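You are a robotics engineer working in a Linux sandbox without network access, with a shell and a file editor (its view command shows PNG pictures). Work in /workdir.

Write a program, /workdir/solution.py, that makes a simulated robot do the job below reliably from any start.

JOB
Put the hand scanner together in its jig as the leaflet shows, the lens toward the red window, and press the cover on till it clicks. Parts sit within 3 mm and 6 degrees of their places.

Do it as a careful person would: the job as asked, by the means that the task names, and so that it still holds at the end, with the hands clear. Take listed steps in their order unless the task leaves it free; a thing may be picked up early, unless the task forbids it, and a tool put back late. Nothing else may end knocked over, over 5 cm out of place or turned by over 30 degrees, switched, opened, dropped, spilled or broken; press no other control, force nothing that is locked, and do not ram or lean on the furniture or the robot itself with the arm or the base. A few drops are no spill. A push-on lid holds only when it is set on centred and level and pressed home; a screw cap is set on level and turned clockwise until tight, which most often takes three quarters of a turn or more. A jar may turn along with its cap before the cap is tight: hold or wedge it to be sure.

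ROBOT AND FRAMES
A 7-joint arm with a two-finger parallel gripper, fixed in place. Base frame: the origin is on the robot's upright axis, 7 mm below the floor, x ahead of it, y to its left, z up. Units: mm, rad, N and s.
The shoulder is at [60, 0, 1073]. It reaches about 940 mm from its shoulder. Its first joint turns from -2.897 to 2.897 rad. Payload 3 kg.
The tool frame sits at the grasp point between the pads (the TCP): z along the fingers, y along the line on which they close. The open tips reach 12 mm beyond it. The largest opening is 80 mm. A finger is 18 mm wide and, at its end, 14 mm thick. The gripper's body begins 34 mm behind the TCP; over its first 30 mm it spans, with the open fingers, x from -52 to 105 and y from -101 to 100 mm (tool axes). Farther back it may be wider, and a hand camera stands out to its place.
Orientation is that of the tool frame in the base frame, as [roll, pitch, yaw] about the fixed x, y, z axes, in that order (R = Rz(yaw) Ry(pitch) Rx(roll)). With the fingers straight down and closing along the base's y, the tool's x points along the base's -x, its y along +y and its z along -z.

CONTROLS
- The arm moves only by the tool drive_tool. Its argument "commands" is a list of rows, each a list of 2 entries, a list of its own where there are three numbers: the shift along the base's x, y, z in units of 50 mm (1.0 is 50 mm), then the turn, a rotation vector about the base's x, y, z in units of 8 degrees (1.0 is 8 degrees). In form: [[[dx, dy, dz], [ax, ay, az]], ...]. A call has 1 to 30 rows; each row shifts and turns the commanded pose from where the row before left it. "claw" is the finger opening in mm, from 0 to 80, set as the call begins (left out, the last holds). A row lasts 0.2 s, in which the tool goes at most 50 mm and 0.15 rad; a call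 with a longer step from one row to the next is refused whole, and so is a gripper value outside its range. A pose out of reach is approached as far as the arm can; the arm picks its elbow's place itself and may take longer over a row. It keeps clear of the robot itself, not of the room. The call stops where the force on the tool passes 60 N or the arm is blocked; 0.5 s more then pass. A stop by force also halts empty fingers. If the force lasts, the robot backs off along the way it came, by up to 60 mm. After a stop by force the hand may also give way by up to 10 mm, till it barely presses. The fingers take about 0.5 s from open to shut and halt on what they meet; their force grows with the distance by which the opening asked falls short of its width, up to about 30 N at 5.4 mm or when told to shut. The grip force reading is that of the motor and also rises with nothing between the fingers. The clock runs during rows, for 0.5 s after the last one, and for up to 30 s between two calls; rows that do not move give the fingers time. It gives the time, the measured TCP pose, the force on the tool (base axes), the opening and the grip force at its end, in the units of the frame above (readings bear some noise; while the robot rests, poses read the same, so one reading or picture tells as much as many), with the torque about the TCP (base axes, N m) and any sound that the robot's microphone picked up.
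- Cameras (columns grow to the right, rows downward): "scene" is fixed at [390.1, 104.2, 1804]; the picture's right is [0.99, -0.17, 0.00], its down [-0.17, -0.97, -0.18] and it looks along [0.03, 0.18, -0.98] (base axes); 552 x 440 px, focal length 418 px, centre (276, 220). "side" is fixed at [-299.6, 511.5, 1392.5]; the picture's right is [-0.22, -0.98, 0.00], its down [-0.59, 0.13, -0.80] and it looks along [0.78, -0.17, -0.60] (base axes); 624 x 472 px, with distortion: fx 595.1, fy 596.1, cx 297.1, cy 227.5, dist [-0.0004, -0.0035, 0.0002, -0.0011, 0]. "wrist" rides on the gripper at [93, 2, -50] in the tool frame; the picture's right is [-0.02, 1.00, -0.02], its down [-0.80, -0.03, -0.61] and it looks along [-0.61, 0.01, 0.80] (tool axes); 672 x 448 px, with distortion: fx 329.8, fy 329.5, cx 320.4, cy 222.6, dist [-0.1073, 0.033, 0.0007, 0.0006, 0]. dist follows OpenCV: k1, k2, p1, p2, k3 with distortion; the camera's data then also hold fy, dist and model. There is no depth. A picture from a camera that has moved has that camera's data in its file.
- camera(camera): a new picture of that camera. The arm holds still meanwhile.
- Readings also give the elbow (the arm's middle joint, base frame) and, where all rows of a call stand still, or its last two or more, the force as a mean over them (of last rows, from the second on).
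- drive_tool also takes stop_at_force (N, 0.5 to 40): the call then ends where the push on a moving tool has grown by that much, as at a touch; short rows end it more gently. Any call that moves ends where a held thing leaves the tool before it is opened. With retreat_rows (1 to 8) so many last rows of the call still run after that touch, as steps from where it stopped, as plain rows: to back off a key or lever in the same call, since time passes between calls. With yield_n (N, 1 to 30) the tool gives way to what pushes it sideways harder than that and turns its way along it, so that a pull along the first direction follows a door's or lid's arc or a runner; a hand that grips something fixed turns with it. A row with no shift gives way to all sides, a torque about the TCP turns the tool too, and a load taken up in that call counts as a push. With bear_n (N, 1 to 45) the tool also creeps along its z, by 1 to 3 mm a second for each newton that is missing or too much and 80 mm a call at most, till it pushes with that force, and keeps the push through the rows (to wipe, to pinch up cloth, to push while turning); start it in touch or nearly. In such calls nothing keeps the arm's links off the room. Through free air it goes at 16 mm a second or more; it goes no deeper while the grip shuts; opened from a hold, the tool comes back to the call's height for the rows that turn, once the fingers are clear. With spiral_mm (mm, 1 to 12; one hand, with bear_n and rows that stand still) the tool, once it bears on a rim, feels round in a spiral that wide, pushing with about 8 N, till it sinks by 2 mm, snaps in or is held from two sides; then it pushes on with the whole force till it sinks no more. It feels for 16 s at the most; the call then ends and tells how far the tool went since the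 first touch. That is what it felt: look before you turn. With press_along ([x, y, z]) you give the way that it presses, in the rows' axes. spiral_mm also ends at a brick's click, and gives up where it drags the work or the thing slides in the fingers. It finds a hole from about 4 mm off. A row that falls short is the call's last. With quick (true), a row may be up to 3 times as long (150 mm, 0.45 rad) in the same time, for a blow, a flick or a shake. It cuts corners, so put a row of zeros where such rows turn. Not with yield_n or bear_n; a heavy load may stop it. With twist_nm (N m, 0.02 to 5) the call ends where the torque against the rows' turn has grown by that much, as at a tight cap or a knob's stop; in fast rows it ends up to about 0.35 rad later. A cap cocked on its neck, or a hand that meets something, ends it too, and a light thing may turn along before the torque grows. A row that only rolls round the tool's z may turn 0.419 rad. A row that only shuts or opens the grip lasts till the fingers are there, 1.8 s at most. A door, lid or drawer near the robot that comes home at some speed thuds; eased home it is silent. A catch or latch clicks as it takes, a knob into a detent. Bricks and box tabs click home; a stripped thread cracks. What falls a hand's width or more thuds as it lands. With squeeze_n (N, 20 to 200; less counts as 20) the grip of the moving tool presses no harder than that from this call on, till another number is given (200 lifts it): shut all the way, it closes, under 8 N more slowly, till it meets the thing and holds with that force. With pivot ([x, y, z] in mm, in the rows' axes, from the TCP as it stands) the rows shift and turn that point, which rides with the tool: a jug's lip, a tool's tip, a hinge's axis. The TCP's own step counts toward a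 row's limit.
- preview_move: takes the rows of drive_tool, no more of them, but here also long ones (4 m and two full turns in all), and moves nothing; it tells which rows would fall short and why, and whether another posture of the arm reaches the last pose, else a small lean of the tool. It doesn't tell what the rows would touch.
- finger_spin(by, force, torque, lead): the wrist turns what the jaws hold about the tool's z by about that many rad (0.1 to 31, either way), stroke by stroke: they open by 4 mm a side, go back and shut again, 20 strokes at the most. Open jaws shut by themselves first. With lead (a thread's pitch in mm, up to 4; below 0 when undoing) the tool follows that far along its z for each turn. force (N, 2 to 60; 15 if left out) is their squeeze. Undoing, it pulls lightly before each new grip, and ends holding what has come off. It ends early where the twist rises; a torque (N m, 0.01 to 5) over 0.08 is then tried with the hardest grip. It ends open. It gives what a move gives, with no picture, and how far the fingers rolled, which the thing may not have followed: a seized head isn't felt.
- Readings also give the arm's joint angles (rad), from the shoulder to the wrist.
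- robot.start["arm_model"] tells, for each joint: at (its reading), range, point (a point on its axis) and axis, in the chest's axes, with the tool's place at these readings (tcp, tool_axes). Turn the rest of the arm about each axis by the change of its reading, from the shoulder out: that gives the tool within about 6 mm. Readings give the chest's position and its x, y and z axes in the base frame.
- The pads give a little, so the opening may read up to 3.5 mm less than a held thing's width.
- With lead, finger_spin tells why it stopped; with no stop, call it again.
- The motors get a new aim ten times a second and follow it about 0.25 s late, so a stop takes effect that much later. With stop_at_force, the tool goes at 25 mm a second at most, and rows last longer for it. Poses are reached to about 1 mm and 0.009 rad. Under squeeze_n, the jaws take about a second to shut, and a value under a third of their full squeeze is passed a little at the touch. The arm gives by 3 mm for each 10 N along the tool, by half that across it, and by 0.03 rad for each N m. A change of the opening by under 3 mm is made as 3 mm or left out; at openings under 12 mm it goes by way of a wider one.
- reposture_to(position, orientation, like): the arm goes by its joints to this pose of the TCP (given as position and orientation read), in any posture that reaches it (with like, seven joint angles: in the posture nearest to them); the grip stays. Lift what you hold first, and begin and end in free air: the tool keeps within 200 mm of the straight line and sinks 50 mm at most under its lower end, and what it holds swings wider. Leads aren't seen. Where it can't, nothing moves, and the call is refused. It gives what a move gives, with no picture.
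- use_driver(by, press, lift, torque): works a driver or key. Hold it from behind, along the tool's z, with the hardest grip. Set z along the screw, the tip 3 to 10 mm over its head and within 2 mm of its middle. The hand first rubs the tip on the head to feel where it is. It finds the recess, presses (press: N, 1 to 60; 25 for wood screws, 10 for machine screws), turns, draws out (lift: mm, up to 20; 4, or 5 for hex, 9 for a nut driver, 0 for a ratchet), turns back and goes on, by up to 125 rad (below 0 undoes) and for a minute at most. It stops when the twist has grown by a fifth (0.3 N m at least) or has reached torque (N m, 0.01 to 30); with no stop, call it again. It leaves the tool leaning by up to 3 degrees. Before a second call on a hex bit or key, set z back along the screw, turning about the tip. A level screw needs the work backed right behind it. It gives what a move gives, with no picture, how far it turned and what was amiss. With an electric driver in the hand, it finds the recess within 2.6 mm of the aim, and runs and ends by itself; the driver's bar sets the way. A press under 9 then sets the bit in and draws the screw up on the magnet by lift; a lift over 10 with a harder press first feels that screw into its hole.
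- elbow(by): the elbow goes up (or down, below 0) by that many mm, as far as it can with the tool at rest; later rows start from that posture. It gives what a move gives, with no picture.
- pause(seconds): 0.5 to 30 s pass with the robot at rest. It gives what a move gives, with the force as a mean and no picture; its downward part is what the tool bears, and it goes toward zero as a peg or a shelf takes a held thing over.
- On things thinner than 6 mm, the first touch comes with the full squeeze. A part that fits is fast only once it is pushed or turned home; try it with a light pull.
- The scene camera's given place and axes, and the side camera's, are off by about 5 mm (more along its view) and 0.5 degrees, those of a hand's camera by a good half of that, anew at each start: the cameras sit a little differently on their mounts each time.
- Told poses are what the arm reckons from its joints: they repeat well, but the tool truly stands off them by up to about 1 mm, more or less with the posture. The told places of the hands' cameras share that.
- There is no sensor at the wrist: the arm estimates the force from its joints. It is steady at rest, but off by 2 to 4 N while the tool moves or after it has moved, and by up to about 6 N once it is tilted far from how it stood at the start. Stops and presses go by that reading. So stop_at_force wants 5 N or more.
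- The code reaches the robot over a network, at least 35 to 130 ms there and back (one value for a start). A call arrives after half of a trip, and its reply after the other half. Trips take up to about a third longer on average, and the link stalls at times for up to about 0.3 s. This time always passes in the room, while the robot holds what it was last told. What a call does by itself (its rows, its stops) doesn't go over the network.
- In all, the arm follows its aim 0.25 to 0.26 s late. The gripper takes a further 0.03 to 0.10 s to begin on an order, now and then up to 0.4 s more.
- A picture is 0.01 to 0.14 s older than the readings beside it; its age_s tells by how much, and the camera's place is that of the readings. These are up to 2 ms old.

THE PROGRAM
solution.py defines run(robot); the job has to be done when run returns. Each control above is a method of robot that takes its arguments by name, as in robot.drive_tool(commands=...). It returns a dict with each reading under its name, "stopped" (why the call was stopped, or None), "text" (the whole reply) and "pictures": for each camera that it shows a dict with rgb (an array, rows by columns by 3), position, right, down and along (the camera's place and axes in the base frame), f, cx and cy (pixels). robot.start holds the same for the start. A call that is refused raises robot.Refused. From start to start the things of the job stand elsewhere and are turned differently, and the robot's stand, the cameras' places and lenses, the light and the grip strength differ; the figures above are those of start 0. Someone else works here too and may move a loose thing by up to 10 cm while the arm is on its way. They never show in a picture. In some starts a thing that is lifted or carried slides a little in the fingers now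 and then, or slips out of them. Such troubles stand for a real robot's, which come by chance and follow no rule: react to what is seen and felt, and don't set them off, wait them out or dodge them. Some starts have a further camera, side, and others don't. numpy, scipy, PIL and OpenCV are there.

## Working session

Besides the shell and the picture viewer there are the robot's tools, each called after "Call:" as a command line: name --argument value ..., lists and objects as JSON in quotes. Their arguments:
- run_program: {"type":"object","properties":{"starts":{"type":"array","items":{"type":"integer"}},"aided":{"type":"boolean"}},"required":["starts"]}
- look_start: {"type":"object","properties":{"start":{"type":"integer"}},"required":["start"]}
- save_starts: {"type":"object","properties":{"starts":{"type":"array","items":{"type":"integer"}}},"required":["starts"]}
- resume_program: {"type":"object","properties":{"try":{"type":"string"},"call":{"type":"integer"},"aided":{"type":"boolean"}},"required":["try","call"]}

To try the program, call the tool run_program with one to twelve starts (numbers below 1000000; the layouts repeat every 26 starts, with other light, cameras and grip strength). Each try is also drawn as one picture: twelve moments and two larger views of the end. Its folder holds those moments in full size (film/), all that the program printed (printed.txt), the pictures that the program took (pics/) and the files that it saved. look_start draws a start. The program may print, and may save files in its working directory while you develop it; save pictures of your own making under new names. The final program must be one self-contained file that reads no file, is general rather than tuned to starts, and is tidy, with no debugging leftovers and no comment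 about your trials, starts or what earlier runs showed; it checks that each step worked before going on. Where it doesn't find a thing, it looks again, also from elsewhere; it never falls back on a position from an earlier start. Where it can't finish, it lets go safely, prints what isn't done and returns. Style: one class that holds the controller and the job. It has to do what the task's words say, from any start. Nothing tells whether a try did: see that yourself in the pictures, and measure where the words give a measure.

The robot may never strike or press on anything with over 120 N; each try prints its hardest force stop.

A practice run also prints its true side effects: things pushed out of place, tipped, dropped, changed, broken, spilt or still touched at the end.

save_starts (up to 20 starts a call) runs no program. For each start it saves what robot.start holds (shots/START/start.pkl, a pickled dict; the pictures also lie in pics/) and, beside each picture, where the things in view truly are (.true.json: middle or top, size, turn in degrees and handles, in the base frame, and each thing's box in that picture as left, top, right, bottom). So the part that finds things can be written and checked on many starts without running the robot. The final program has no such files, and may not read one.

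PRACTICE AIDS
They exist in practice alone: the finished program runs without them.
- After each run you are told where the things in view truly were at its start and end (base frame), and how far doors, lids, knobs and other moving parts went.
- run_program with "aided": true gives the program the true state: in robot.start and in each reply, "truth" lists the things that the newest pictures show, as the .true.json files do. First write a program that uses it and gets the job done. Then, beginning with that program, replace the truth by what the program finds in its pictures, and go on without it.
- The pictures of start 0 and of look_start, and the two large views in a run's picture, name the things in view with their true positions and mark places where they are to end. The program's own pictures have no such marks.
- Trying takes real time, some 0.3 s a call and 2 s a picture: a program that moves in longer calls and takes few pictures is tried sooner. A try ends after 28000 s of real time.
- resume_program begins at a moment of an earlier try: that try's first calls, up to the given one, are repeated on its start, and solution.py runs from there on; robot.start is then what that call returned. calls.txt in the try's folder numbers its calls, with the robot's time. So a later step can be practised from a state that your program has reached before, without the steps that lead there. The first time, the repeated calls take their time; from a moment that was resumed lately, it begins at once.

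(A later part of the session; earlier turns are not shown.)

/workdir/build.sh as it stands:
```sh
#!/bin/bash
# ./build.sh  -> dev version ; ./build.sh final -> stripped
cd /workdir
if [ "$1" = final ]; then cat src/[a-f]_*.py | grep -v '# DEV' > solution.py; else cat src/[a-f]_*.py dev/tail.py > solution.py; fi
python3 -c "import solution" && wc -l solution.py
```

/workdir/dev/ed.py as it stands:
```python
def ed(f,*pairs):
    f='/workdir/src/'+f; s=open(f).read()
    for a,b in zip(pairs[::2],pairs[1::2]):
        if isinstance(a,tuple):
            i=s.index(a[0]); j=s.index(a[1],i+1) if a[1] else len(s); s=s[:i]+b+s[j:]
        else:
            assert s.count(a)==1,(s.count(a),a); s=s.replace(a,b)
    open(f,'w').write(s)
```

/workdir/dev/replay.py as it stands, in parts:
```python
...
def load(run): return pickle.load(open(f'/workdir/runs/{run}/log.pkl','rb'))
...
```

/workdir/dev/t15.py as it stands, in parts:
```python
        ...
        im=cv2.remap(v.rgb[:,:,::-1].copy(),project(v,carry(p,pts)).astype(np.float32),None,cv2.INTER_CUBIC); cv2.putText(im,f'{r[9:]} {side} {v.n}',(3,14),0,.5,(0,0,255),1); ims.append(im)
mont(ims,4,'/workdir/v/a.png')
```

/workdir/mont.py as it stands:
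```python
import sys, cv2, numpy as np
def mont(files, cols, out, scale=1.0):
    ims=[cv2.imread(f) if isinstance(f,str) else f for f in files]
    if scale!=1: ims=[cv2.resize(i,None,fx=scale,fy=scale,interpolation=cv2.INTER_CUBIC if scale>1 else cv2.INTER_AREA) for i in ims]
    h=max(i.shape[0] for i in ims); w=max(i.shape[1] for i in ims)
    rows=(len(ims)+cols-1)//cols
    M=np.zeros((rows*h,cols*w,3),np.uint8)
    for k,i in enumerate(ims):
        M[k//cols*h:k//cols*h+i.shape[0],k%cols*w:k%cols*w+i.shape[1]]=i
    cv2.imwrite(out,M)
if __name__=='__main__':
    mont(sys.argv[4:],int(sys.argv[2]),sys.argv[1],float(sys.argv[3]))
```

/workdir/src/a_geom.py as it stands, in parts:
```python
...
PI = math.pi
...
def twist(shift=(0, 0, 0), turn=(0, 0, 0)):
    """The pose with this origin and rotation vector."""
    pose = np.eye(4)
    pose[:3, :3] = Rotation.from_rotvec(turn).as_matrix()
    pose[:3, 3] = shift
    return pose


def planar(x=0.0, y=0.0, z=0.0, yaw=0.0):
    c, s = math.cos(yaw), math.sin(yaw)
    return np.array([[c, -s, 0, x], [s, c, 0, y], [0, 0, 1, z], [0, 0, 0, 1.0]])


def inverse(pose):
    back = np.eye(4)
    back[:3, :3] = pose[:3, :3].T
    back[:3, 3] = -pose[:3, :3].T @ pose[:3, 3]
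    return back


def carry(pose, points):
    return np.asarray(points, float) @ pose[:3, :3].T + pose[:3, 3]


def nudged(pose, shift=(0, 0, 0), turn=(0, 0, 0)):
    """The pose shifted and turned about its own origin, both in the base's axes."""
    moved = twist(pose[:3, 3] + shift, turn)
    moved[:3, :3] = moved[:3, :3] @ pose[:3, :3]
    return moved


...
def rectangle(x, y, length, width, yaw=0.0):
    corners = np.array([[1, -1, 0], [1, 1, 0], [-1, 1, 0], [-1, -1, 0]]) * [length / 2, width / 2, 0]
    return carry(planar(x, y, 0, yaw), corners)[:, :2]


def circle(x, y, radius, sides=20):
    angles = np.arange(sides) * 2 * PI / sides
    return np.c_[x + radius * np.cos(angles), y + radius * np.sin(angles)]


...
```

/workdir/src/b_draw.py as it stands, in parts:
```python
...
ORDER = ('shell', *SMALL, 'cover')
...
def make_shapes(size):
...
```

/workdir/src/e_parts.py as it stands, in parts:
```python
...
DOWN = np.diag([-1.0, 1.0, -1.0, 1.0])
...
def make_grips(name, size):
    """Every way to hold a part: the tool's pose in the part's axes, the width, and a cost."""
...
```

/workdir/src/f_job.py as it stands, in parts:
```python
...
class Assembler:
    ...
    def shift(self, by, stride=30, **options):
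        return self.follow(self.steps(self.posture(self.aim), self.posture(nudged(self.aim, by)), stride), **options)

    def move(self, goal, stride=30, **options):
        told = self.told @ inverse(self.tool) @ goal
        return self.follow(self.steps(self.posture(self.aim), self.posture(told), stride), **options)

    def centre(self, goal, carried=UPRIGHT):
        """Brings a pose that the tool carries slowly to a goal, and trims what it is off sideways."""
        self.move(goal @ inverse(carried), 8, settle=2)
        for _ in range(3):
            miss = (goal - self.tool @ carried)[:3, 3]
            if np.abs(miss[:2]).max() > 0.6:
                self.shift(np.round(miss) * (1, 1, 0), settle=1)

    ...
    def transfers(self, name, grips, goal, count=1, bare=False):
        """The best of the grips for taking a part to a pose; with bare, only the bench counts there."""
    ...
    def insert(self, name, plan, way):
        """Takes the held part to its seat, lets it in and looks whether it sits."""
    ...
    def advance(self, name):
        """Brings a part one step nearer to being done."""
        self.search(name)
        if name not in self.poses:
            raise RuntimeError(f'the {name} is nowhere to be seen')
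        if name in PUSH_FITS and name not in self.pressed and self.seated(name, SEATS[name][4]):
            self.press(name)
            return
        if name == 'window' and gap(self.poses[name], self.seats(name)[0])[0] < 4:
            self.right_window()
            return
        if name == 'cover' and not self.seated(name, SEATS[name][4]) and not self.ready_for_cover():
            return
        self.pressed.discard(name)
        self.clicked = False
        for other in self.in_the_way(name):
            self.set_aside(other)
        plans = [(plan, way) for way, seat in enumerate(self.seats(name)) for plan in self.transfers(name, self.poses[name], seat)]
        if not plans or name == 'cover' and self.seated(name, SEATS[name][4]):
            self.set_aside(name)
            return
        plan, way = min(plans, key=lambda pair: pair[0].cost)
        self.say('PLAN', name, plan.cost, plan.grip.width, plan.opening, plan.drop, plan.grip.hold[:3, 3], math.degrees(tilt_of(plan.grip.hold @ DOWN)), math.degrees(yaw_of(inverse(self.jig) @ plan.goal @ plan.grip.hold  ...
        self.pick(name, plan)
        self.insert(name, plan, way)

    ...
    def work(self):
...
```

Call:
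run_program --starts '[8,11,19,20,21,22,23,24,25]' --aided true

```text
start 8: the program ran to its end; ended at 73 s after 25 calls; force stops 0; side effects: none; picture: runs/018_start8/film.png
truly, at the start (base frame, mm): lower scanner shell middle [376.0, 536.0, 760.0], turned -27.0 degrees; silver scan module middle [382.0, 790.0, 762.0], turned -25.0 degrees; blue battery pack middle [249.0, 665.0, 763.0], turned -30.0 degrees; red scanner window middle [639.0, 181.0, 767.0], turned 30.0 degrees; green circuit board middle [772.0, 155.0, 753.0], turned 32.0 degrees; teal scanner trigger middle [792.0, 265.0, 757.0], turned 134.0 degrees; scanner cover middle [566.0, 313.0, 757.0], turned -40.0 degrees; button tin middle [601.0, -146.0, 755.0], turned -31.0 degrees
truly, at the end (base frame, mm): lower scanner shell middle [376.0, 536.0, 760.0], turned -27.0 degrees; silver scan module middle [382.0, 790.0, 762.0], turned -25.0 degrees; blue battery pack middle [249.0, 665.0, 763.0], turned -30.0 degrees; red scanner window middle [639.0, 181.0, 767.0], turned 30.0 degrees; green circuit board middle [772.0, 155.0, 753.0], turned 32.0 degrees; teal scanner trigger middle [792.0, 265.0, 757.0], turned 134.0 degrees; scanner cover middle [566.0, 313.0, 757.0], turned -40.0 degrees; scanner leaflet middle [614.0, 574.0, 897.0], turned -49.0 degrees
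truly, parts that move: brown order box inner wall turns from 90 (shut) to 0 (open) degrees: -0 at the start, -0 to -0 on the way, -0 at the end; brown order box wall top turns from 90 (shut) to 0 (open) degrees: -0 at the start, -0 to -0 on the way, -0 at the end; brown order box front wall turns from 90 (shut) to 0 (open) degrees: -0 at the start, -0 to -0 on the way, -0 at the end; brown order box left front ear turns from 90 (shut) to 0 (open) degrees: -0 at the start, -0 to -0 on the way, -0 at the end; brown order box right front ear turns from 90 (shut) to 0 (open) degrees: -0 at the start, -0 to -0 on the way, -0 at the end; light switch rocker turns from -7 (shut) to 7 (open) degrees: 7 at the start, 7 to 7 on the way, 7 at the end
^^^^^^^^^^^^^^^^^^^^^^^^^
  File "solution.py", line 1313, in <genexpr>
    for cost, grip in sorted(((ease(grip), grip) for grip in grips), key=lambda pair: pair[0]):
                               ~~~~^^^^^^
  File "solution.py", line 1305, in ease
    take, put = start @ grip.hold, goal @ grip.hold
                        ^^^^^^^^^
AttributeError: 'numpy.ndarray' object has no attribute 'hold'

start 11: the program ran to its end; ended at 72 s after 25 calls; force stops 0; side effects: none; picture: runs/018_start11/film.png
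truly, at the start (base frame, mm): lower scanner shell middle [572.0, 201.0, 753.0], turned -53.0 degrees; silver scan module middle [749.0, 227.0, 756.0], turned -70.0 degrees; blue battery pack middle [357.0, 657.0, 756.0], turned -30.0 degrees; red scanner window middle [642.0, 109.0, 761.0], turned 45.0 degrees; green circuit board middle [783.0, 291.0, 745.0], turned 89.0 degrees; teal scanner trigger middle [221.0, 664.0, 750.0], turned -175.0 degrees; scanner cover middle [313.0, 495.0, 750.0], turned 57.0 degrees; scanner leaflet middle [575.0, 498.0, 887.0], turned -41.0 degrees
truly, at the end (base frame, mm): lower scanner shell middle [572.0, 201.0, 753.0], turned -53.0 degrees; silver scan module middle [749.0, 227.0, 756.0], turned -70.0 degrees; blue battery pack middle [357.0, 657.0, 756.0], turned -30.0 degrees; red scanner window middle [642.0, 109.0, 761.0], turned 45.0 degrees; green circuit board middle [783.0, 291.0, 745.0], turned 89.0 degrees; teal scanner trigger middle [221.0, 664.0, 750.0], turned -175.0 degrees; scanner cover middle [313.0, 495.0, 750.0], turned 57.0 degrees; scanner leaflet middle [575.0, 498.0, 887.0], turned -41.0 degrees; shoelace pack middle [777.0, 0.0, 759.0], turned -5.0 degrees
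truly, parts that move: brown order box inner wall turns from 90 (shut) to 0 (open) degrees: -0 at the start, -0 to -0 on the way, -0 at the end; brown order box wall top turns from 90 (shut) to 0 (open) degrees: -0 at the start, -0 to -0 on the way, -0 at the end; brown order box front wall turns from 90 (shut) to 0 (open) degrees: -0 at the start, -0 to -0 on the way, -0 at the end; brown order box left front ear turns from 90 (shut) to 0 (open) degrees: -0 at the start, -0 to -0 on the way, -0 at the end; light switch rocker turns from -7 (shut) to 7 (open) degrees: 7 at the start, 7 to 7 on the way, 7 at the end
^^^^^^^^^^^^^^^^^^^^^^^^^
  File "solution.py", line 1313, in <genexpr>
    for cost, grip in sorted(((ease(grip), grip) for grip in grips), key=lambda pair: pair[0]):
                               ~~~~^^^^^^
  File "solution.py", line 1305, in ease
    take, put = start @ grip.hold, goal @ grip.hold
                        ^^^^^^^^^
AttributeError: 'numpy.ndarray' object has no attribute 'hold'

start 19: the program ran to its end; ended at 71 s after 25 calls; force stops 0; side effects: none; picture: runs/018_start19/film.png
truly, at the start (base frame, mm): lower scanner shell middle [466.0, 280.0, 756.0], turned 134.0 degrees; silver scan module middle [293.0, 806.0, 759.0], turned 69.0 degrees; blue battery pack middle [130.0, 710.0, 759.0], turned -170.0 degrees; red scanner window middle [473.0, 132.0, 764.0], turned 35.0 degrees; green circuit board middle [711.0, 139.0, 748.0], turned 87.0 degrees; teal scanner trigger middle [638.0, 207.0, 753.0], turned 117.0 degrees; scanner cover middle [299.0, 543.0, 752.0], turned 119.0 degrees; scanner leaflet middle [511.0, 554.0, 885.0], turned -58.0 degrees
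truly, at the end (base frame, mm): lower scanner shell middle [466.0, 280.0, 756.0], turned 134.0 degrees; silver scan module middle [293.0, 806.0, 759.0], turned 69.0 degrees; blue battery pack middle [130.0, 710.0, 759.0], turned -170.0 degrees; red scanner window middle [473.0, 132.0, 764.0], turned 35.0 degrees; green circuit board middle [711.0, 139.0, 748.0], turned 87.0 degrees; teal scanner trigger middle [638.0, 207.0, 753.0], turned 117.0 degrees; scanner cover middle [299.0, 543.0, 752.0], turned 119.0 degrees; scanner leaflet middle [511.0, 554.0, 885.0], turned -58.0 degrees
truly, parts that move: brown order box inner wall turns from 90 (shut) to 0 (open) degrees: -0 at the start, -0 to -0 on the way, -0 at the end; brown order box wall top turns from 90 (shut) to 0 (open) degrees: -0 at the start, -0 to -0 on the way, -0 at the end; brown order box front wall turns from 90 (shut) to 0 (open) degrees: -0 at the start, -0 to -0 on the way, -0 at the end; brown order box left front ear turns from 90 (shut) to 0 (open) degrees: -0 at the start, -0 to -0 on the way, -0 at the end; brown order box right front ear turns from 90 (shut) to 0 (open) degrees: -0 at the start, -0 to -0 on the way, -0 at the end
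^^^^^^^^^^^^^^^^^^^^^^^^^
  File "solution.py", line 1313, in <genexpr>
    for cost, grip in sorted(((ease(grip), grip) for grip in grips), key=lambda pair: pair[0]):
                               ~~~~^^^^^^
  File "solution.py", line 1305, in ease
    take, put = start @ grip.hold, goal @ grip.hold
                        ^^^^^^^^^
AttributeError: 'numpy.ndarray' object has no attribute 'hold'

start 20: the program ran to its end; ended at 100 s after 43 calls; force stops 0; side effects: none; picture: runs/018_start20/film.png
truly, at the start (base frame, mm): lower scanner shell middle [439.0, 625.0, 746.0], turned -43.0 degrees; silver scan module middle [539.0, 465.0, 756.0], turned -47.0 degrees; blue battery pack middle [378.0, 715.0, 749.0], turned -148.0 degrees; red scanner window middle [742.0, 235.0, 753.0], turned 40.0 degrees; green circuit board middle [841.0, 276.0, 738.0], turned -65.0 degrees; teal scanner trigger middle [395.0, 786.0, 743.0], turned -127.0 degrees; scanner cover middle [679.0, 357.0, 742.0], turned -48.0 degrees
truly, at the end (base frame, mm): lower scanner shell middle [439.0, 625.0, 746.0], turned -43.0 degrees; silver scan module middle [415.0, 534.0, 748.0], turned -43.0 degrees; blue battery pack middle [378.0, 715.0, 749.0], turned -148.0 degrees; red scanner window middle [742.0, 235.0, 753.0], turned 40.0 degrees; green circuit board middle [841.0, 276.0, 738.0], turned -65.0 degrees; teal scanner trigger middle [395.0, 786.0, 743.0], turned -127.0 degrees; scanner cover middle [679.0, 357.0, 742.0], turned -48.0 degrees; scanner leaflet middle [712.0, 599.0, 869.0], turned -43.0 degrees; steel roller middle [120.0, 792.0, 755.0], turned 46.0 degrees; steel roller middle [165.0, 839.0, 755.0], turned -134.0 degrees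; blue brake roller middle [76.0, 746.0, 755.0], turned 46.0 degrees
truly, parts that move: brown order box inner wall turns from 90 (shut) to 0 (open) degrees: -0 at the start, -0 to -0 on the way, -0 at the end; brown order box wall top turns from 90 (shut) to 0 (open) degrees: -0 at the start, -0 to -0 on the way, -0 at the end; brown order box front wall turns from 90 (shut) to 0 (open) degrees: -0 at the start, -0 to -0 on the way, -0 at the end; brown order box left front ear turns from 90 (shut) to 0 (open) degrees: -0 at the start, -0 to -0 on the way, -0 at the end; brown order box right front ear turns from 90 (shut) to 0 (open) degrees: -0 at the start, -0 to -0 on the way, -0 at the end; light switch rocker turns from -7 (shut) to 7 (open) degrees: 7 at the start, 7 to 7 on the way, 7 at the end
^^^^^^^^^^^^^^^^^^^^^^^^^
  File "solution.py", line 1313, in <genexpr>
    for cost, grip in sorted(((ease(grip), grip) for grip in grips), key=lambda pair: pair[0]):
                               ~~~~^^^^^^
  File "solution.py", line 1305, in ease
    take, put = start @ grip.hold, goal @ grip.hold
                        ^^^^^^^^^
AttributeError: 'numpy.ndarray' object has no attribute 'hold'

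start 21: the program ran to its end; ended at 73 s after 25 calls; force stops 0; side effects: none; picture: runs/018_start21/film.png
truly, at the start (base frame, mm): lower scanner shell middle [513.0, 336.0, 748.0], turned -42.0 degrees; silver scan module middle [465.0, 461.0, 751.0], turned 49.0 degrees; blue battery pack middle [546.0, 598.0, 751.0], turned 127.0 degrees; red scanner window middle [792.0, -33.0, 756.0], turned 36.0 degrees; green circuit board middle [844.0, -4.0, 742.0], turned 17.0 degrees; teal scanner trigger middle [923.0, -84.0, 745.0], turned -178.0 degrees; scanner cover middle [744.0, 103.0, 744.0], turned -161.0 degrees
truly, at the end (base frame, mm): lower scanner shell middle [513.0, 336.0, 748.0], turned -42.0 degrees; silver scan module middle [465.0, 461.0, 751.0], turned 49.0 degrees; blue battery pack middle [546.0, 598.0, 751.0], turned 127.0 degrees; red scanner window middle [792.0, -33.0, 756.0], turned 36.0 degrees; green circuit board middle [844.0, -4.0, 742.0], turned 17.0 degrees; teal scanner trigger middle [923.0, -84.0, 745.0], turned -178.0 degrees; scanner cover middle [744.0, 103.0, 744.0], turned -161.0 degrees; scanner leaflet middle [784.0, 348.0, 866.0], turned -49.0 degrees
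truly, parts that move: brown order box inner wall turns from 90 (shut) to 0 (open) degrees: -0 at the start, -0 to -0 on the way, -0 at the end; brown order box wall top turns from 90 (shut) to 0 (open) degrees: -0 at the start, -0 to -0 on the way, -0 at the end; brown order box front wall turns from 90 (shut) to 0 (open) degrees: -0 at the start, -0 to -0 on the way, -0 at the end; brown order box left front ear turns from 90 (shut) to 0 (open) degrees: -0 at the start, -0 to -0 on the way, -0 at the end; light switch rocker turns from -7 (shut) to 7 (open) degrees: 7 at the start, 7 to 7 on the way, 7 at the end
^^^^^^^^^^^^^^^^^^^^^^^^^
  File "solution.py", line 1313, in <genexpr>
    for cost, grip in sorted(((ease(grip), grip) for grip in grips), key=lambda pair: pair[0]):
                               ~~~~^^^^^^
  File "solution.py", line 1305, in ease
    take, put = start @ grip.hold, goal @ grip.hold
                        ^^^^^^^^^
AttributeError: 'numpy.ndarray' object has no attribute 'hold'

start 22: the program ran to its end; ended at 72 s after 25 calls; force stops 0; side effects: none; picture: runs/018_start22/film.png
truly, at the start (base frame, mm): lower scanner shell middle [351.0, 544.0, 750.0], turned -25.0 degrees; silver scan module middle [781.0, 286.0, 753.0], turned -58.0 degrees; blue battery pack middle [388.0, 731.0, 754.0], turned -2.0 degrees; red scanner window middle [694.0, 228.0, 759.0], turned 52.0 degrees; green circuit board middle [862.0, 300.0, 743.0], turned 25.0 degrees; teal scanner trigger middle [238.0, 682.0, 747.0], turned 84.0 degrees; scanner cover middle [613.0, 338.0, 747.0], turned -164.0 degrees; button tin middle [738.0, -144.0, 743.0], turned -4.0 degrees; shoelace pack middle [838.0, 51.0, 744.0], turned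 76.0 degrees; brown order box inner wall middle [861.0, -78.0, 735.0], turned to -0.0 degrees (shut 90.0, open 0.0); brown order box right front ear middle [827.0, -210.0, 735.0], turned to -0.0 degrees (shut 90.0, open 0.0); brown order box wall top middle [883.0, -97.0, 735.0], turned to -0.0 degrees (shut 90.0, open 0.0); brown order box front wall middle [906.0, -116.0, 735.0], turned to -0.0 degrees (shut 90.0, open 0.0)
truly, at the end (base frame, mm): lower scanner shell middle [351.0, 544.0, 750.0], turned -25.0 degrees; silver scan module middle [781.0, 286.0, 753.0], turned -58.0 degrees; blue battery pack middle [388.0, 731.0, 754.0], turned -2.0 degrees; red scanner window middle [694.0, 228.0, 759.0], turned 52.0 degrees; green circuit board middle [862.0, 300.0, 743.0], turned 25.0 degrees; teal scanner trigger middle [238.0, 682.0, 747.0], turned 84.0 degrees; scanner cover middle [613.0, 338.0, 747.0], turned -164.0 degrees; scanner leaflet middle [620.0, 583.0, 881.0], turned -40.0 degrees
truly, parts that move: brown order box inner wall turns from 90 (shut) to 0 (open) degrees: -0 at the start, -0 to -0 on the way, -0 at the end; brown order box right front ear turns from 90 (shut) to 0 (open) degrees: -0 at the start, -0 to -0 on the way, -0 at the end; brown order box wall top turns from 90 (shut) to 0 (open) degrees: -0 at the start, -0 to -0 on the way, -0 at the end; brown order box front wall turns from 90 (shut) to 0 (open) degrees: -0 at the start, -0 to -0 on the way, -0 at the end; brown order box left front ear turns from 90 (shut) to 0 (open) degrees: -0 at the start, -0 to -0 on the way, -0 at the end; light switch rocker turns from -7 (shut) to 7 (open) degrees: 7 at the start, 7 to 7 on the way, 7 at the end
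^^^^^^^^^^^^^^^^^^^^^^^^^
  File "solution.py", line 1313, in <genexpr>
    for cost, grip in sorted(((ease(grip), grip) for grip in grips), key=lambda pair: pair[0]):
                               ~~~~^^^^^^
  File "solution.py", line 1305, in ease
    take, put = start @ grip.hold, goal @ grip.hold
                        ^^^^^^^^^
AttributeError: 'numpy.ndarray' object has no attribute 'hold'

start 23: the program ran to its end; ended at 71 s after 25 calls; force stops 0; side effects: none; picture: runs/018_start23/film.png
truly, at the start (base frame, mm): lower scanner shell middle [410.0, 696.0, 756.0], turned 30.0 degrees; silver scan module middle [235.0, 644.0, 758.0], turned -115.0 degrees; blue battery pack middle [356.0, 446.0, 759.0], turned -72.0 degrees; red scanner window middle [602.0, 85.0, 763.0], turned 28.0 degrees; green circuit board middle [759.0, 252.0, 749.0], turned 7.0 degrees; teal scanner trigger middle [616.0, 181.0, 753.0], turned 27.0 degrees; scanner cover middle [551.0, 237.0, 752.0], turned -50.0 degrees; scanner leaflet middle [612.0, 464.0, 884.0], turned -54.0 degrees
truly, at the end (base frame, mm): lower scanner shell middle [410.0, 696.0, 756.0], turned 30.0 degrees; silver scan module middle [235.0, 644.0, 758.0], turned -115.0 degrees; blue battery pack middle [356.0, 446.0, 759.0], turned -72.0 degrees; red scanner window middle [602.0, 85.0, 763.0], turned 28.0 degrees; green circuit board middle [759.0, 252.0, 749.0], turned 7.0 degrees; teal scanner trigger middle [616.0, 181.0, 753.0], turned 27.0 degrees; scanner cover middle [551.0, 237.0, 752.0], turned -50.0 degrees; scanner leaflet middle [612.0, 464.0, 884.0], turned -54.0 degrees
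truly, parts that move: brown order box inner wall turns from 90 (shut) to 0 (open) degrees: -0 at the start, -0 to -0 on the way, -0 at the end; brown order box wall top turns from 90 (shut) to 0 (open) degrees: -0 at the start, -0 to -0 on the way, -0 at the end; brown order box front wall turns from 90 (shut) to 0 (open) degrees: -0 at the start, -0 to -0 on the way, -0 at the end; brown order box left front ear turns from 90 (shut) to 0 (open) degrees: -0 at the start, -0 to -0 on the way, -0 at the end
^^^^^^^^^^^^^^^^^^^^^^^^^
  File "solution.py", line 1313, in <genexpr>
    for cost, grip in sorted(((ease(grip), grip) for grip in grips), key=lambda pair: pair[0]):
                               ~~~~^^^^^^
  File "solution.py", line 1305, in ease
    take, put = start @ grip.hold, goal @ grip.hold
                        ^^^^^^^^^
AttributeError: 'numpy.ndarray' object has no attribute 'hold'

start 24: the program ran to its end; ended at 75 s after 25 calls; force stops 0; side effects: none; picture: runs/018_start24/film.png
truly, at the start (base frame, mm): lower scanner shell middle [305.0, 478.0, 746.0], turned 7.0 degrees; silver scan module middle [244.0, 731.0, 748.0], turned 74.0 degrees; blue battery pack middle [119.0, 561.0, 749.0], turned 156.0 degrees; red scanner window middle [587.0, 158.0, 753.0], turned 43.0 degrees; green circuit board middle [761.0, 211.0, 739.0], turned 3.0 degrees; teal scanner trigger middle [336.0, 324.0, 743.0], turned -19.0 degrees; scanner cover middle [534.0, 267.0, 743.0], turned -41.0 degrees; button tin middle [584.0, -192.0, 742.0], turned 5.0 degrees
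truly, at the end (base frame, mm): lower scanner shell middle [305.0, 478.0, 746.0], turned 7.0 degrees; silver scan module middle [244.0, 731.0, 748.0], turned 74.0 degrees; blue battery pack middle [119.0, 561.0, 749.0], turned 156.0 degrees; red scanner window middle [587.0, 158.0, 753.0], turned 43.0 degrees; green circuit board middle [761.0, 211.0, 739.0], turned 3.0 degrees; teal scanner trigger middle [336.0, 324.0, 743.0], turned -19.0 degrees; scanner cover middle [534.0, 267.0, 743.0], turned -41.0 degrees; scanner leaflet middle [535.0, 539.0, 880.0], turned -43.0 degrees
^^^^^^^^^^^^^^^^^^^^^^^^^
  File "solution.py", line 1313, in <genexpr>
    for cost, grip in sorted(((ease(grip), grip) for grip in grips), key=lambda pair: pair[0]):
                               ~~~~^^^^^^
  File "solution.py", line 1305, in ease
    take, put = start @ grip.hold, goal @ grip.hold
                        ^^^^^^^^^
AttributeError: 'numpy.ndarray' object has no attribute 'hold'

start 25: the program ran to its end; ended at 72 s after 25 calls; force stops 0; side effects: none; picture: runs/018_start25/film.png
truly, at the start (base frame, mm): lower scanner shell middle [325.0, 821.0, 754.0], turned 143.0 degrees; silver scan module middle [236.0, 691.0, 756.0], turned -110.0 degrees; blue battery pack middle [346.0, 600.0, 757.0], turned -113.0 degrees; red scanner window middle [586.0, 237.0, 761.0], turned 41.0 degrees; green circuit board middle [620.0, 132.0, 746.0], turned 52.0 degrees; teal scanner trigger middle [581.0, 184.0, 751.0], turned 145.0 degrees; scanner cover middle [525.0, 344.0, 750.0], turned -165.0 degrees; button tin middle [585.0, -119.0, 748.0], turned -42.0 degrees; shoelace pack middle [741.0, 23.0, 748.0], turned 24.0 degrees; scanner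 leaflet middle [574.0, 608.0, 888.0], turned -49.0 degrees
truly, at the end (base frame, mm): lower scanner shell middle [325.0, 821.0, 754.0], turned 143.0 degrees; silver scan module middle [236.0, 691.0, 756.0], turned -110.0 degrees; blue battery pack middle [346.0, 600.0, 757.0], turned -113.0 degrees; red scanner window middle [586.0, 237.0, 761.0], turned 41.0 degrees; green circuit board middle [620.0, 132.0, 746.0], turned 52.0 degrees; teal scanner trigger middle [581.0, 184.0, 751.0], turned 145.0 degrees; scanner cover middle [525.0, 344.0, 750.0], turned -165.0 degrees; scanner leaflet middle [574.0, 608.0, 888.0], turned -49.0 degrees
truly, parts that move: brown order box inner wall turns from 90 (shut) to 0 (open) degrees: -0 at the start, -0 to -0 on the way, -0 at the end; brown order box wall top turns from 90 (shut) to 0 (open) degrees: -0 at the start, -0 to -0 on the way, -0 at the end; brown order box front wall turns from 90 (shut) to 0 (open) degrees: -0 at the start, -0 to -0 on the way, -0 at the end; brown order box left front ear turns from 90 (shut) to 0 (open) degrees: -0 at the start, -0 to -0 on the way, -0 at the end; brown order box right front ear turns from 90 (shut) to 0 (open) degrees: -0 at the start, -0 to -0 on the way, -0 at the end; light switch rocker turns from -7 (shut) to 7 (open) degrees: 7 at the start, 7 to 7 on the way, 7 at the end
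^^^^^^^^^^^^^^^^^^^^^^^^^
  File "solution.py", line 1313, in <genexpr>
    for cost, grip in sorted(((ease(grip), grip) for grip in grips), key=lambda pair: pair[0]):
                               ~~~~^^^^^^
  File "solution.py", line 1305, in ease
    take, put = start @ grip.hold, goal @ grip.hold
                        ^^^^^^^^^
AttributeError: 'numpy.ndarray' object has no attribute 'hold'
```

```bash
cd /workdir && python3 - <<'E'
import sys; sys.path.insert(0,'dev')
from ed import ed
ed('f_job.py', "self.transfers(name, self.poses[name], seat)]","self.transfers(name, self.grips[name], seat)]")
E
./build.sh; cd dev; cat > mklay.py <<'E'
from replay import *
import glob
out={}
for r in sorted(glob.glob('/workdir/runs/01[4-9]_start*')+glob.glob('/workdir/runs/02*_start*')):
    k=int(r.split('start')[1])
    if k in out or k>25: continue
    L=load(os.path.basename(r))
    if not L.get('first'): continue
    S=dict(L['start']); S['pictures']={'wrist':S['pictures']['wrist']}
    out[k]=dict(start=S,**{n:L[n] for n in ('jig','size','fixtures','bench','first')})
pickle.dump(out,open('/workdir/dev/layouts.pkl','wb')); print(sorted(out))
E
cat > dry.py <<'E'
# dry.py [layouts] : the planner alone, with a perfect arm and perfect sight
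from replay import *
import time,io,contextlib
LAY=pickle.load(open('/workdir/dev/layouts.pkl','rb'))
class Fake:
    Refused=type('Refused',(Exception,),{})
    def __init__(s,S): s.start=S; s.T=twist(S['position'],Rotation.from_euler('xyz',S['orientation']).as_rotvec()); s.w=80; s.part=0
    def drive_tool(s,commands,claw=None,**k):
        assert 1<=len(commands)<=30
        for d,r in commands:
            assert np.linalg.norm(d)<=1 and np.linalg.norm(r)*math.radians(8)<=.15,(d,r)
            s.T=nudged(s.T,np.array(d)*50,np.array(r)*math.radians(8))
        if claw is not None: assert 0<=claw<=80; s.w=claw or s.part
        return {**s.start,'position':s.T[:3,3].copy(),'orientation':Rotation.from_matrix(s.T[:3,:3]).as_euler('xyz'),'grip_width':s.w,'text':'','stopped':None}
class Dry(Assembler):
    def __init__(s,L,poses=None):
        super().__init__(Fake(L['start'])); s.jig,s.size,s.bench,s.fixtures=L['jig'],L['size'],L['bench'],dict(L['fixtures'])
        s.shapes=make_shapes(s.size); s.grips={n:make_grips(n,s.size) for n in ORDER}; s.true={**L['first'],**(poses or {})}; s.poses=dict(s.true); s.log=[]
        s.move(s.jig@planar(0,-150,330,PI/2)@DOWN)
    def say(s,*a):
        if a[0] in('TROUBLE','aside','tight route','leaflet') or a[0]=='PLAN' and a[2]>10: s.log.append(' '.join(map(solution._f,a[:3]))+(' rough' if a[0]=='aside' and a[4]==76 else ''))
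    def survey(s): pass
    def snap(s): return Record(screens=[])
    def refit(s,*a,**k): pass
    def refit_leaflet(s,*a,**k): pass
    def refit_held(s,*a): pass
    def take_stock(s,views,*a): s.poses={**s.true,**s.poses}; s.lost.clear()
    def forget(s,name): s.true[name]=s.poses[name]; super().forget(name)
    def pick(s,name,plan): s.robot.part=min(plan.grip.width,70); super().pick(name,plan); s.robot.part=3
    def lower(s,goal,depth,beyond=6): s.centre(goal,s.held.pose); return 0
    def sink(s,depth,force): s.shift((0,0,-min(depth,15))); return 'touch'
    def press(s,name): s.clicked=name=='cover'; super().press(name)
def go(k,poses=None):
    t=time.process_time(); a=Dry(LAY[k],poses); o=io.StringIO()
    with contextlib.redirect_stdout(o): a.work()
    return f"{k} {o.getvalue().splitlines()[-1][:20]} {time.process_time()-t:.0f}s | "+'; '.join(dict.fromkeys(a.log))
if __name__=='__main__':
    from multiprocessing import Pool
    for l in Pool(2).imap(go,list(map(int,sys.argv[1:])) or sorted(LAY)): print(l)
E
export OMP_NUM_THREADS=1 OPENBLAS_NUM_THREADS=1; python3 mklay.py; python3 dry.py; grep -c "^2. at" ../runs/018*/say.txt | tr '\n' ' '
```

```text
1652 solution.py
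[5, 6, 7, 8, 9, 10, 11, 12, 13, 14, 15, 16, 17, 18, 19, 20, 21, 22, 23, 24, 25]
../runs/018_start11/say.txt:7 ../runs/018_start19/say.txt:7 ../runs/018_start20/say.txt:7 ../runs/018_start21/say.txt:7 ../runs/018_start22/say.txt:7 ../runs/018_start23/say.txt:7 ../runs/018_start24/say.txt:7 ../runs/018_start25/say.txt:7 ../runs/018_start8/say.txt:7 multiprocessing.pool.RemoteTraceback: 
"""
Traceback (most recent call last):
  File "/workdir/dev/dry.py", line 35, in go
    with contextlib.redirect_stdout(o): a.work()
                                        ~~~~~~^^
  File "/workdir/solution.py", line 1587, in work
    if not self.attempt(self.advance, name) and not self.attempt(self.back_off):
           ~~~~~~~~~~~~^^^^^^^^^^^^^^^^^^^^
  File "/workdir/solution.py", line 1574, in attempt
    step(*arguments)
    ~~~~^^^^^^^^^^^^
  File "/workdir/solution.py", line 1551, in advance
    self.insert(name, plan, way)
    ~~~~~~~~~~~^^^^^^^^^^^^^^^^^
  File "/workdir/solution.py", line 1471, in insert
    self.inspect(name)
    ~~~~~~~~~~~~^^^^^^
  File "/workdir/solution.py", line 1477, in inspect
    self.say('sits', name, [(inverse(seat) @ self.poses[name])[:3, 3] for seat in self.seats(name)[:1]], math.degrees(min(gap(seat, self.poses[name])[1] for seat in self.seats(name))), self.seated(name), self.off(name, self.poses[name]))  # DEV
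                                                                                                                                                                                                            ^^^^^^^^
AttributeError: 'Dry' object has no attribute 'off'
"""

The above exception was the direct cause of the following exception:

Traceback (most recent call last):
  File "/workdir/dev/dry.py", line 39, in <module>
    for l in Pool(2).imap(go,list(map(int,sys.argv[1:])) or sorted(LAY)): print(l)
             ~~~~~~~~~~~~^^^^^^^^^^^^^^^^^^^^^^^^^^^^^^^^^^^^^^^^^^^^^^^
AttributeError: 'Dry' object has no attribute 'off'
```

```bash
cd /workdir/dev; sed -i 's/    def survey(s): pass/    def survey(s): pass\n    def off(s,*a): pass/' dry.py; export OMP_NUM_THREADS=1 OPENBLAS_NUM_THREADS=1; python3 dry.py 2>&1 | tail -25; cat > plot.py <<'E'
from replay import *
from mont import mont
LAY=pickle.load(open('/workdir/dev/layouts.pkl','rb')); ims=[]
C=dict(shell=(60,60,60),cover=(140,120,120),module=(0,200,230),window=(0,0,255),board=(0,150,0),battery=(255,0,0),trigger=(160,180,0))
for k in list(map(int,sys.argv[1:])) or sorted(LAY):
    L=LAY[k]; J=inverse(L['jig']); S=make_shapes(L['size']); z=.52; im=np.full((230,500,3),255,np.uint8); P=lambda p:np.int32((carry(J,p)[...,:2]*(1,-1)+(480,270))*z)
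    cv2.rectangle(im,*[tuple(np.int32((b*(1,-1)+(480,270))*z).tolist()) for b in L['bench']],(180,180,180))
    for n in ('jig','tray','leaflet'):
        if n in L['fixtures']: s,p=L['fixtures'][n]; cv2.polylines(im,[cv2.convexHull(P(carry(p,s.corners)))],True,(0,120,255))
    for n,p in L['first'].items():
        for b in S[n].blocks: cv2.fillConvexPoly(im,cv2.convexHull(P(carry(p,b))),C[n])
    for r in (935,): cv2.circle(im,tuple(P(np.array([60,0,0.])).tolist()),int(z*math.sqrt(r*r-(1073-L['jig'][2,3]-20)**2)),(0,0,255))
    cv2.putText(im,str(k),(3,18),0,.6,(0,0,0),2); ims.append(im)
mont(ims,3,'/workdir/v/a.png')
E
python3 plot.py 6 7 8 11 13 19 20 21 22 23 24 25
```

```text
5 Done: the scanner is 17s | 
6 Not done: trigger, c 34s | TROUBLE there is no way to take the trigger as it lies
7 Done: the scanner is 17s | aside board 20.19
8 Done: the scanner is 21s | aside module 9.24 rough
9 Done: the scanner is 15s | aside board 2.98
10 Done: the scanner is 15s | 
11 Done: the scanner is 35s | aside board 5.86; aside battery 9.91 rough
12 Done: the scanner is 16s | 
13 Done: the scanner is 15s | PLAN board 19.09; aside trigger 6.83
14 Done: the scanner is 17s | PLAN battery 10.13; PLAN trigger 10.37
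15 Done: the scanner is 17s | 
16 Done: the scanner is 16s | PLAN board 17.09
17 Done: the scanner is 14s | aside trigger 7.44; aside module 3.20; aside board 4.66
18 Done: the scanner is 14s | PLAN board 15.04
19 Done: the scanner is 18s | aside module 4.79
20 Done: the scanner is 13s | aside module 0.56
21 Done: the scanner is 11s | 
22 Done: the scanner is 18s | aside board 21.05; PLAN board 10.22
23 Done: the scanner is 27s | aside board 11.23 rough
24 Done: the scanner is 16s | 
25 Done: the scanner is 17s | 
```

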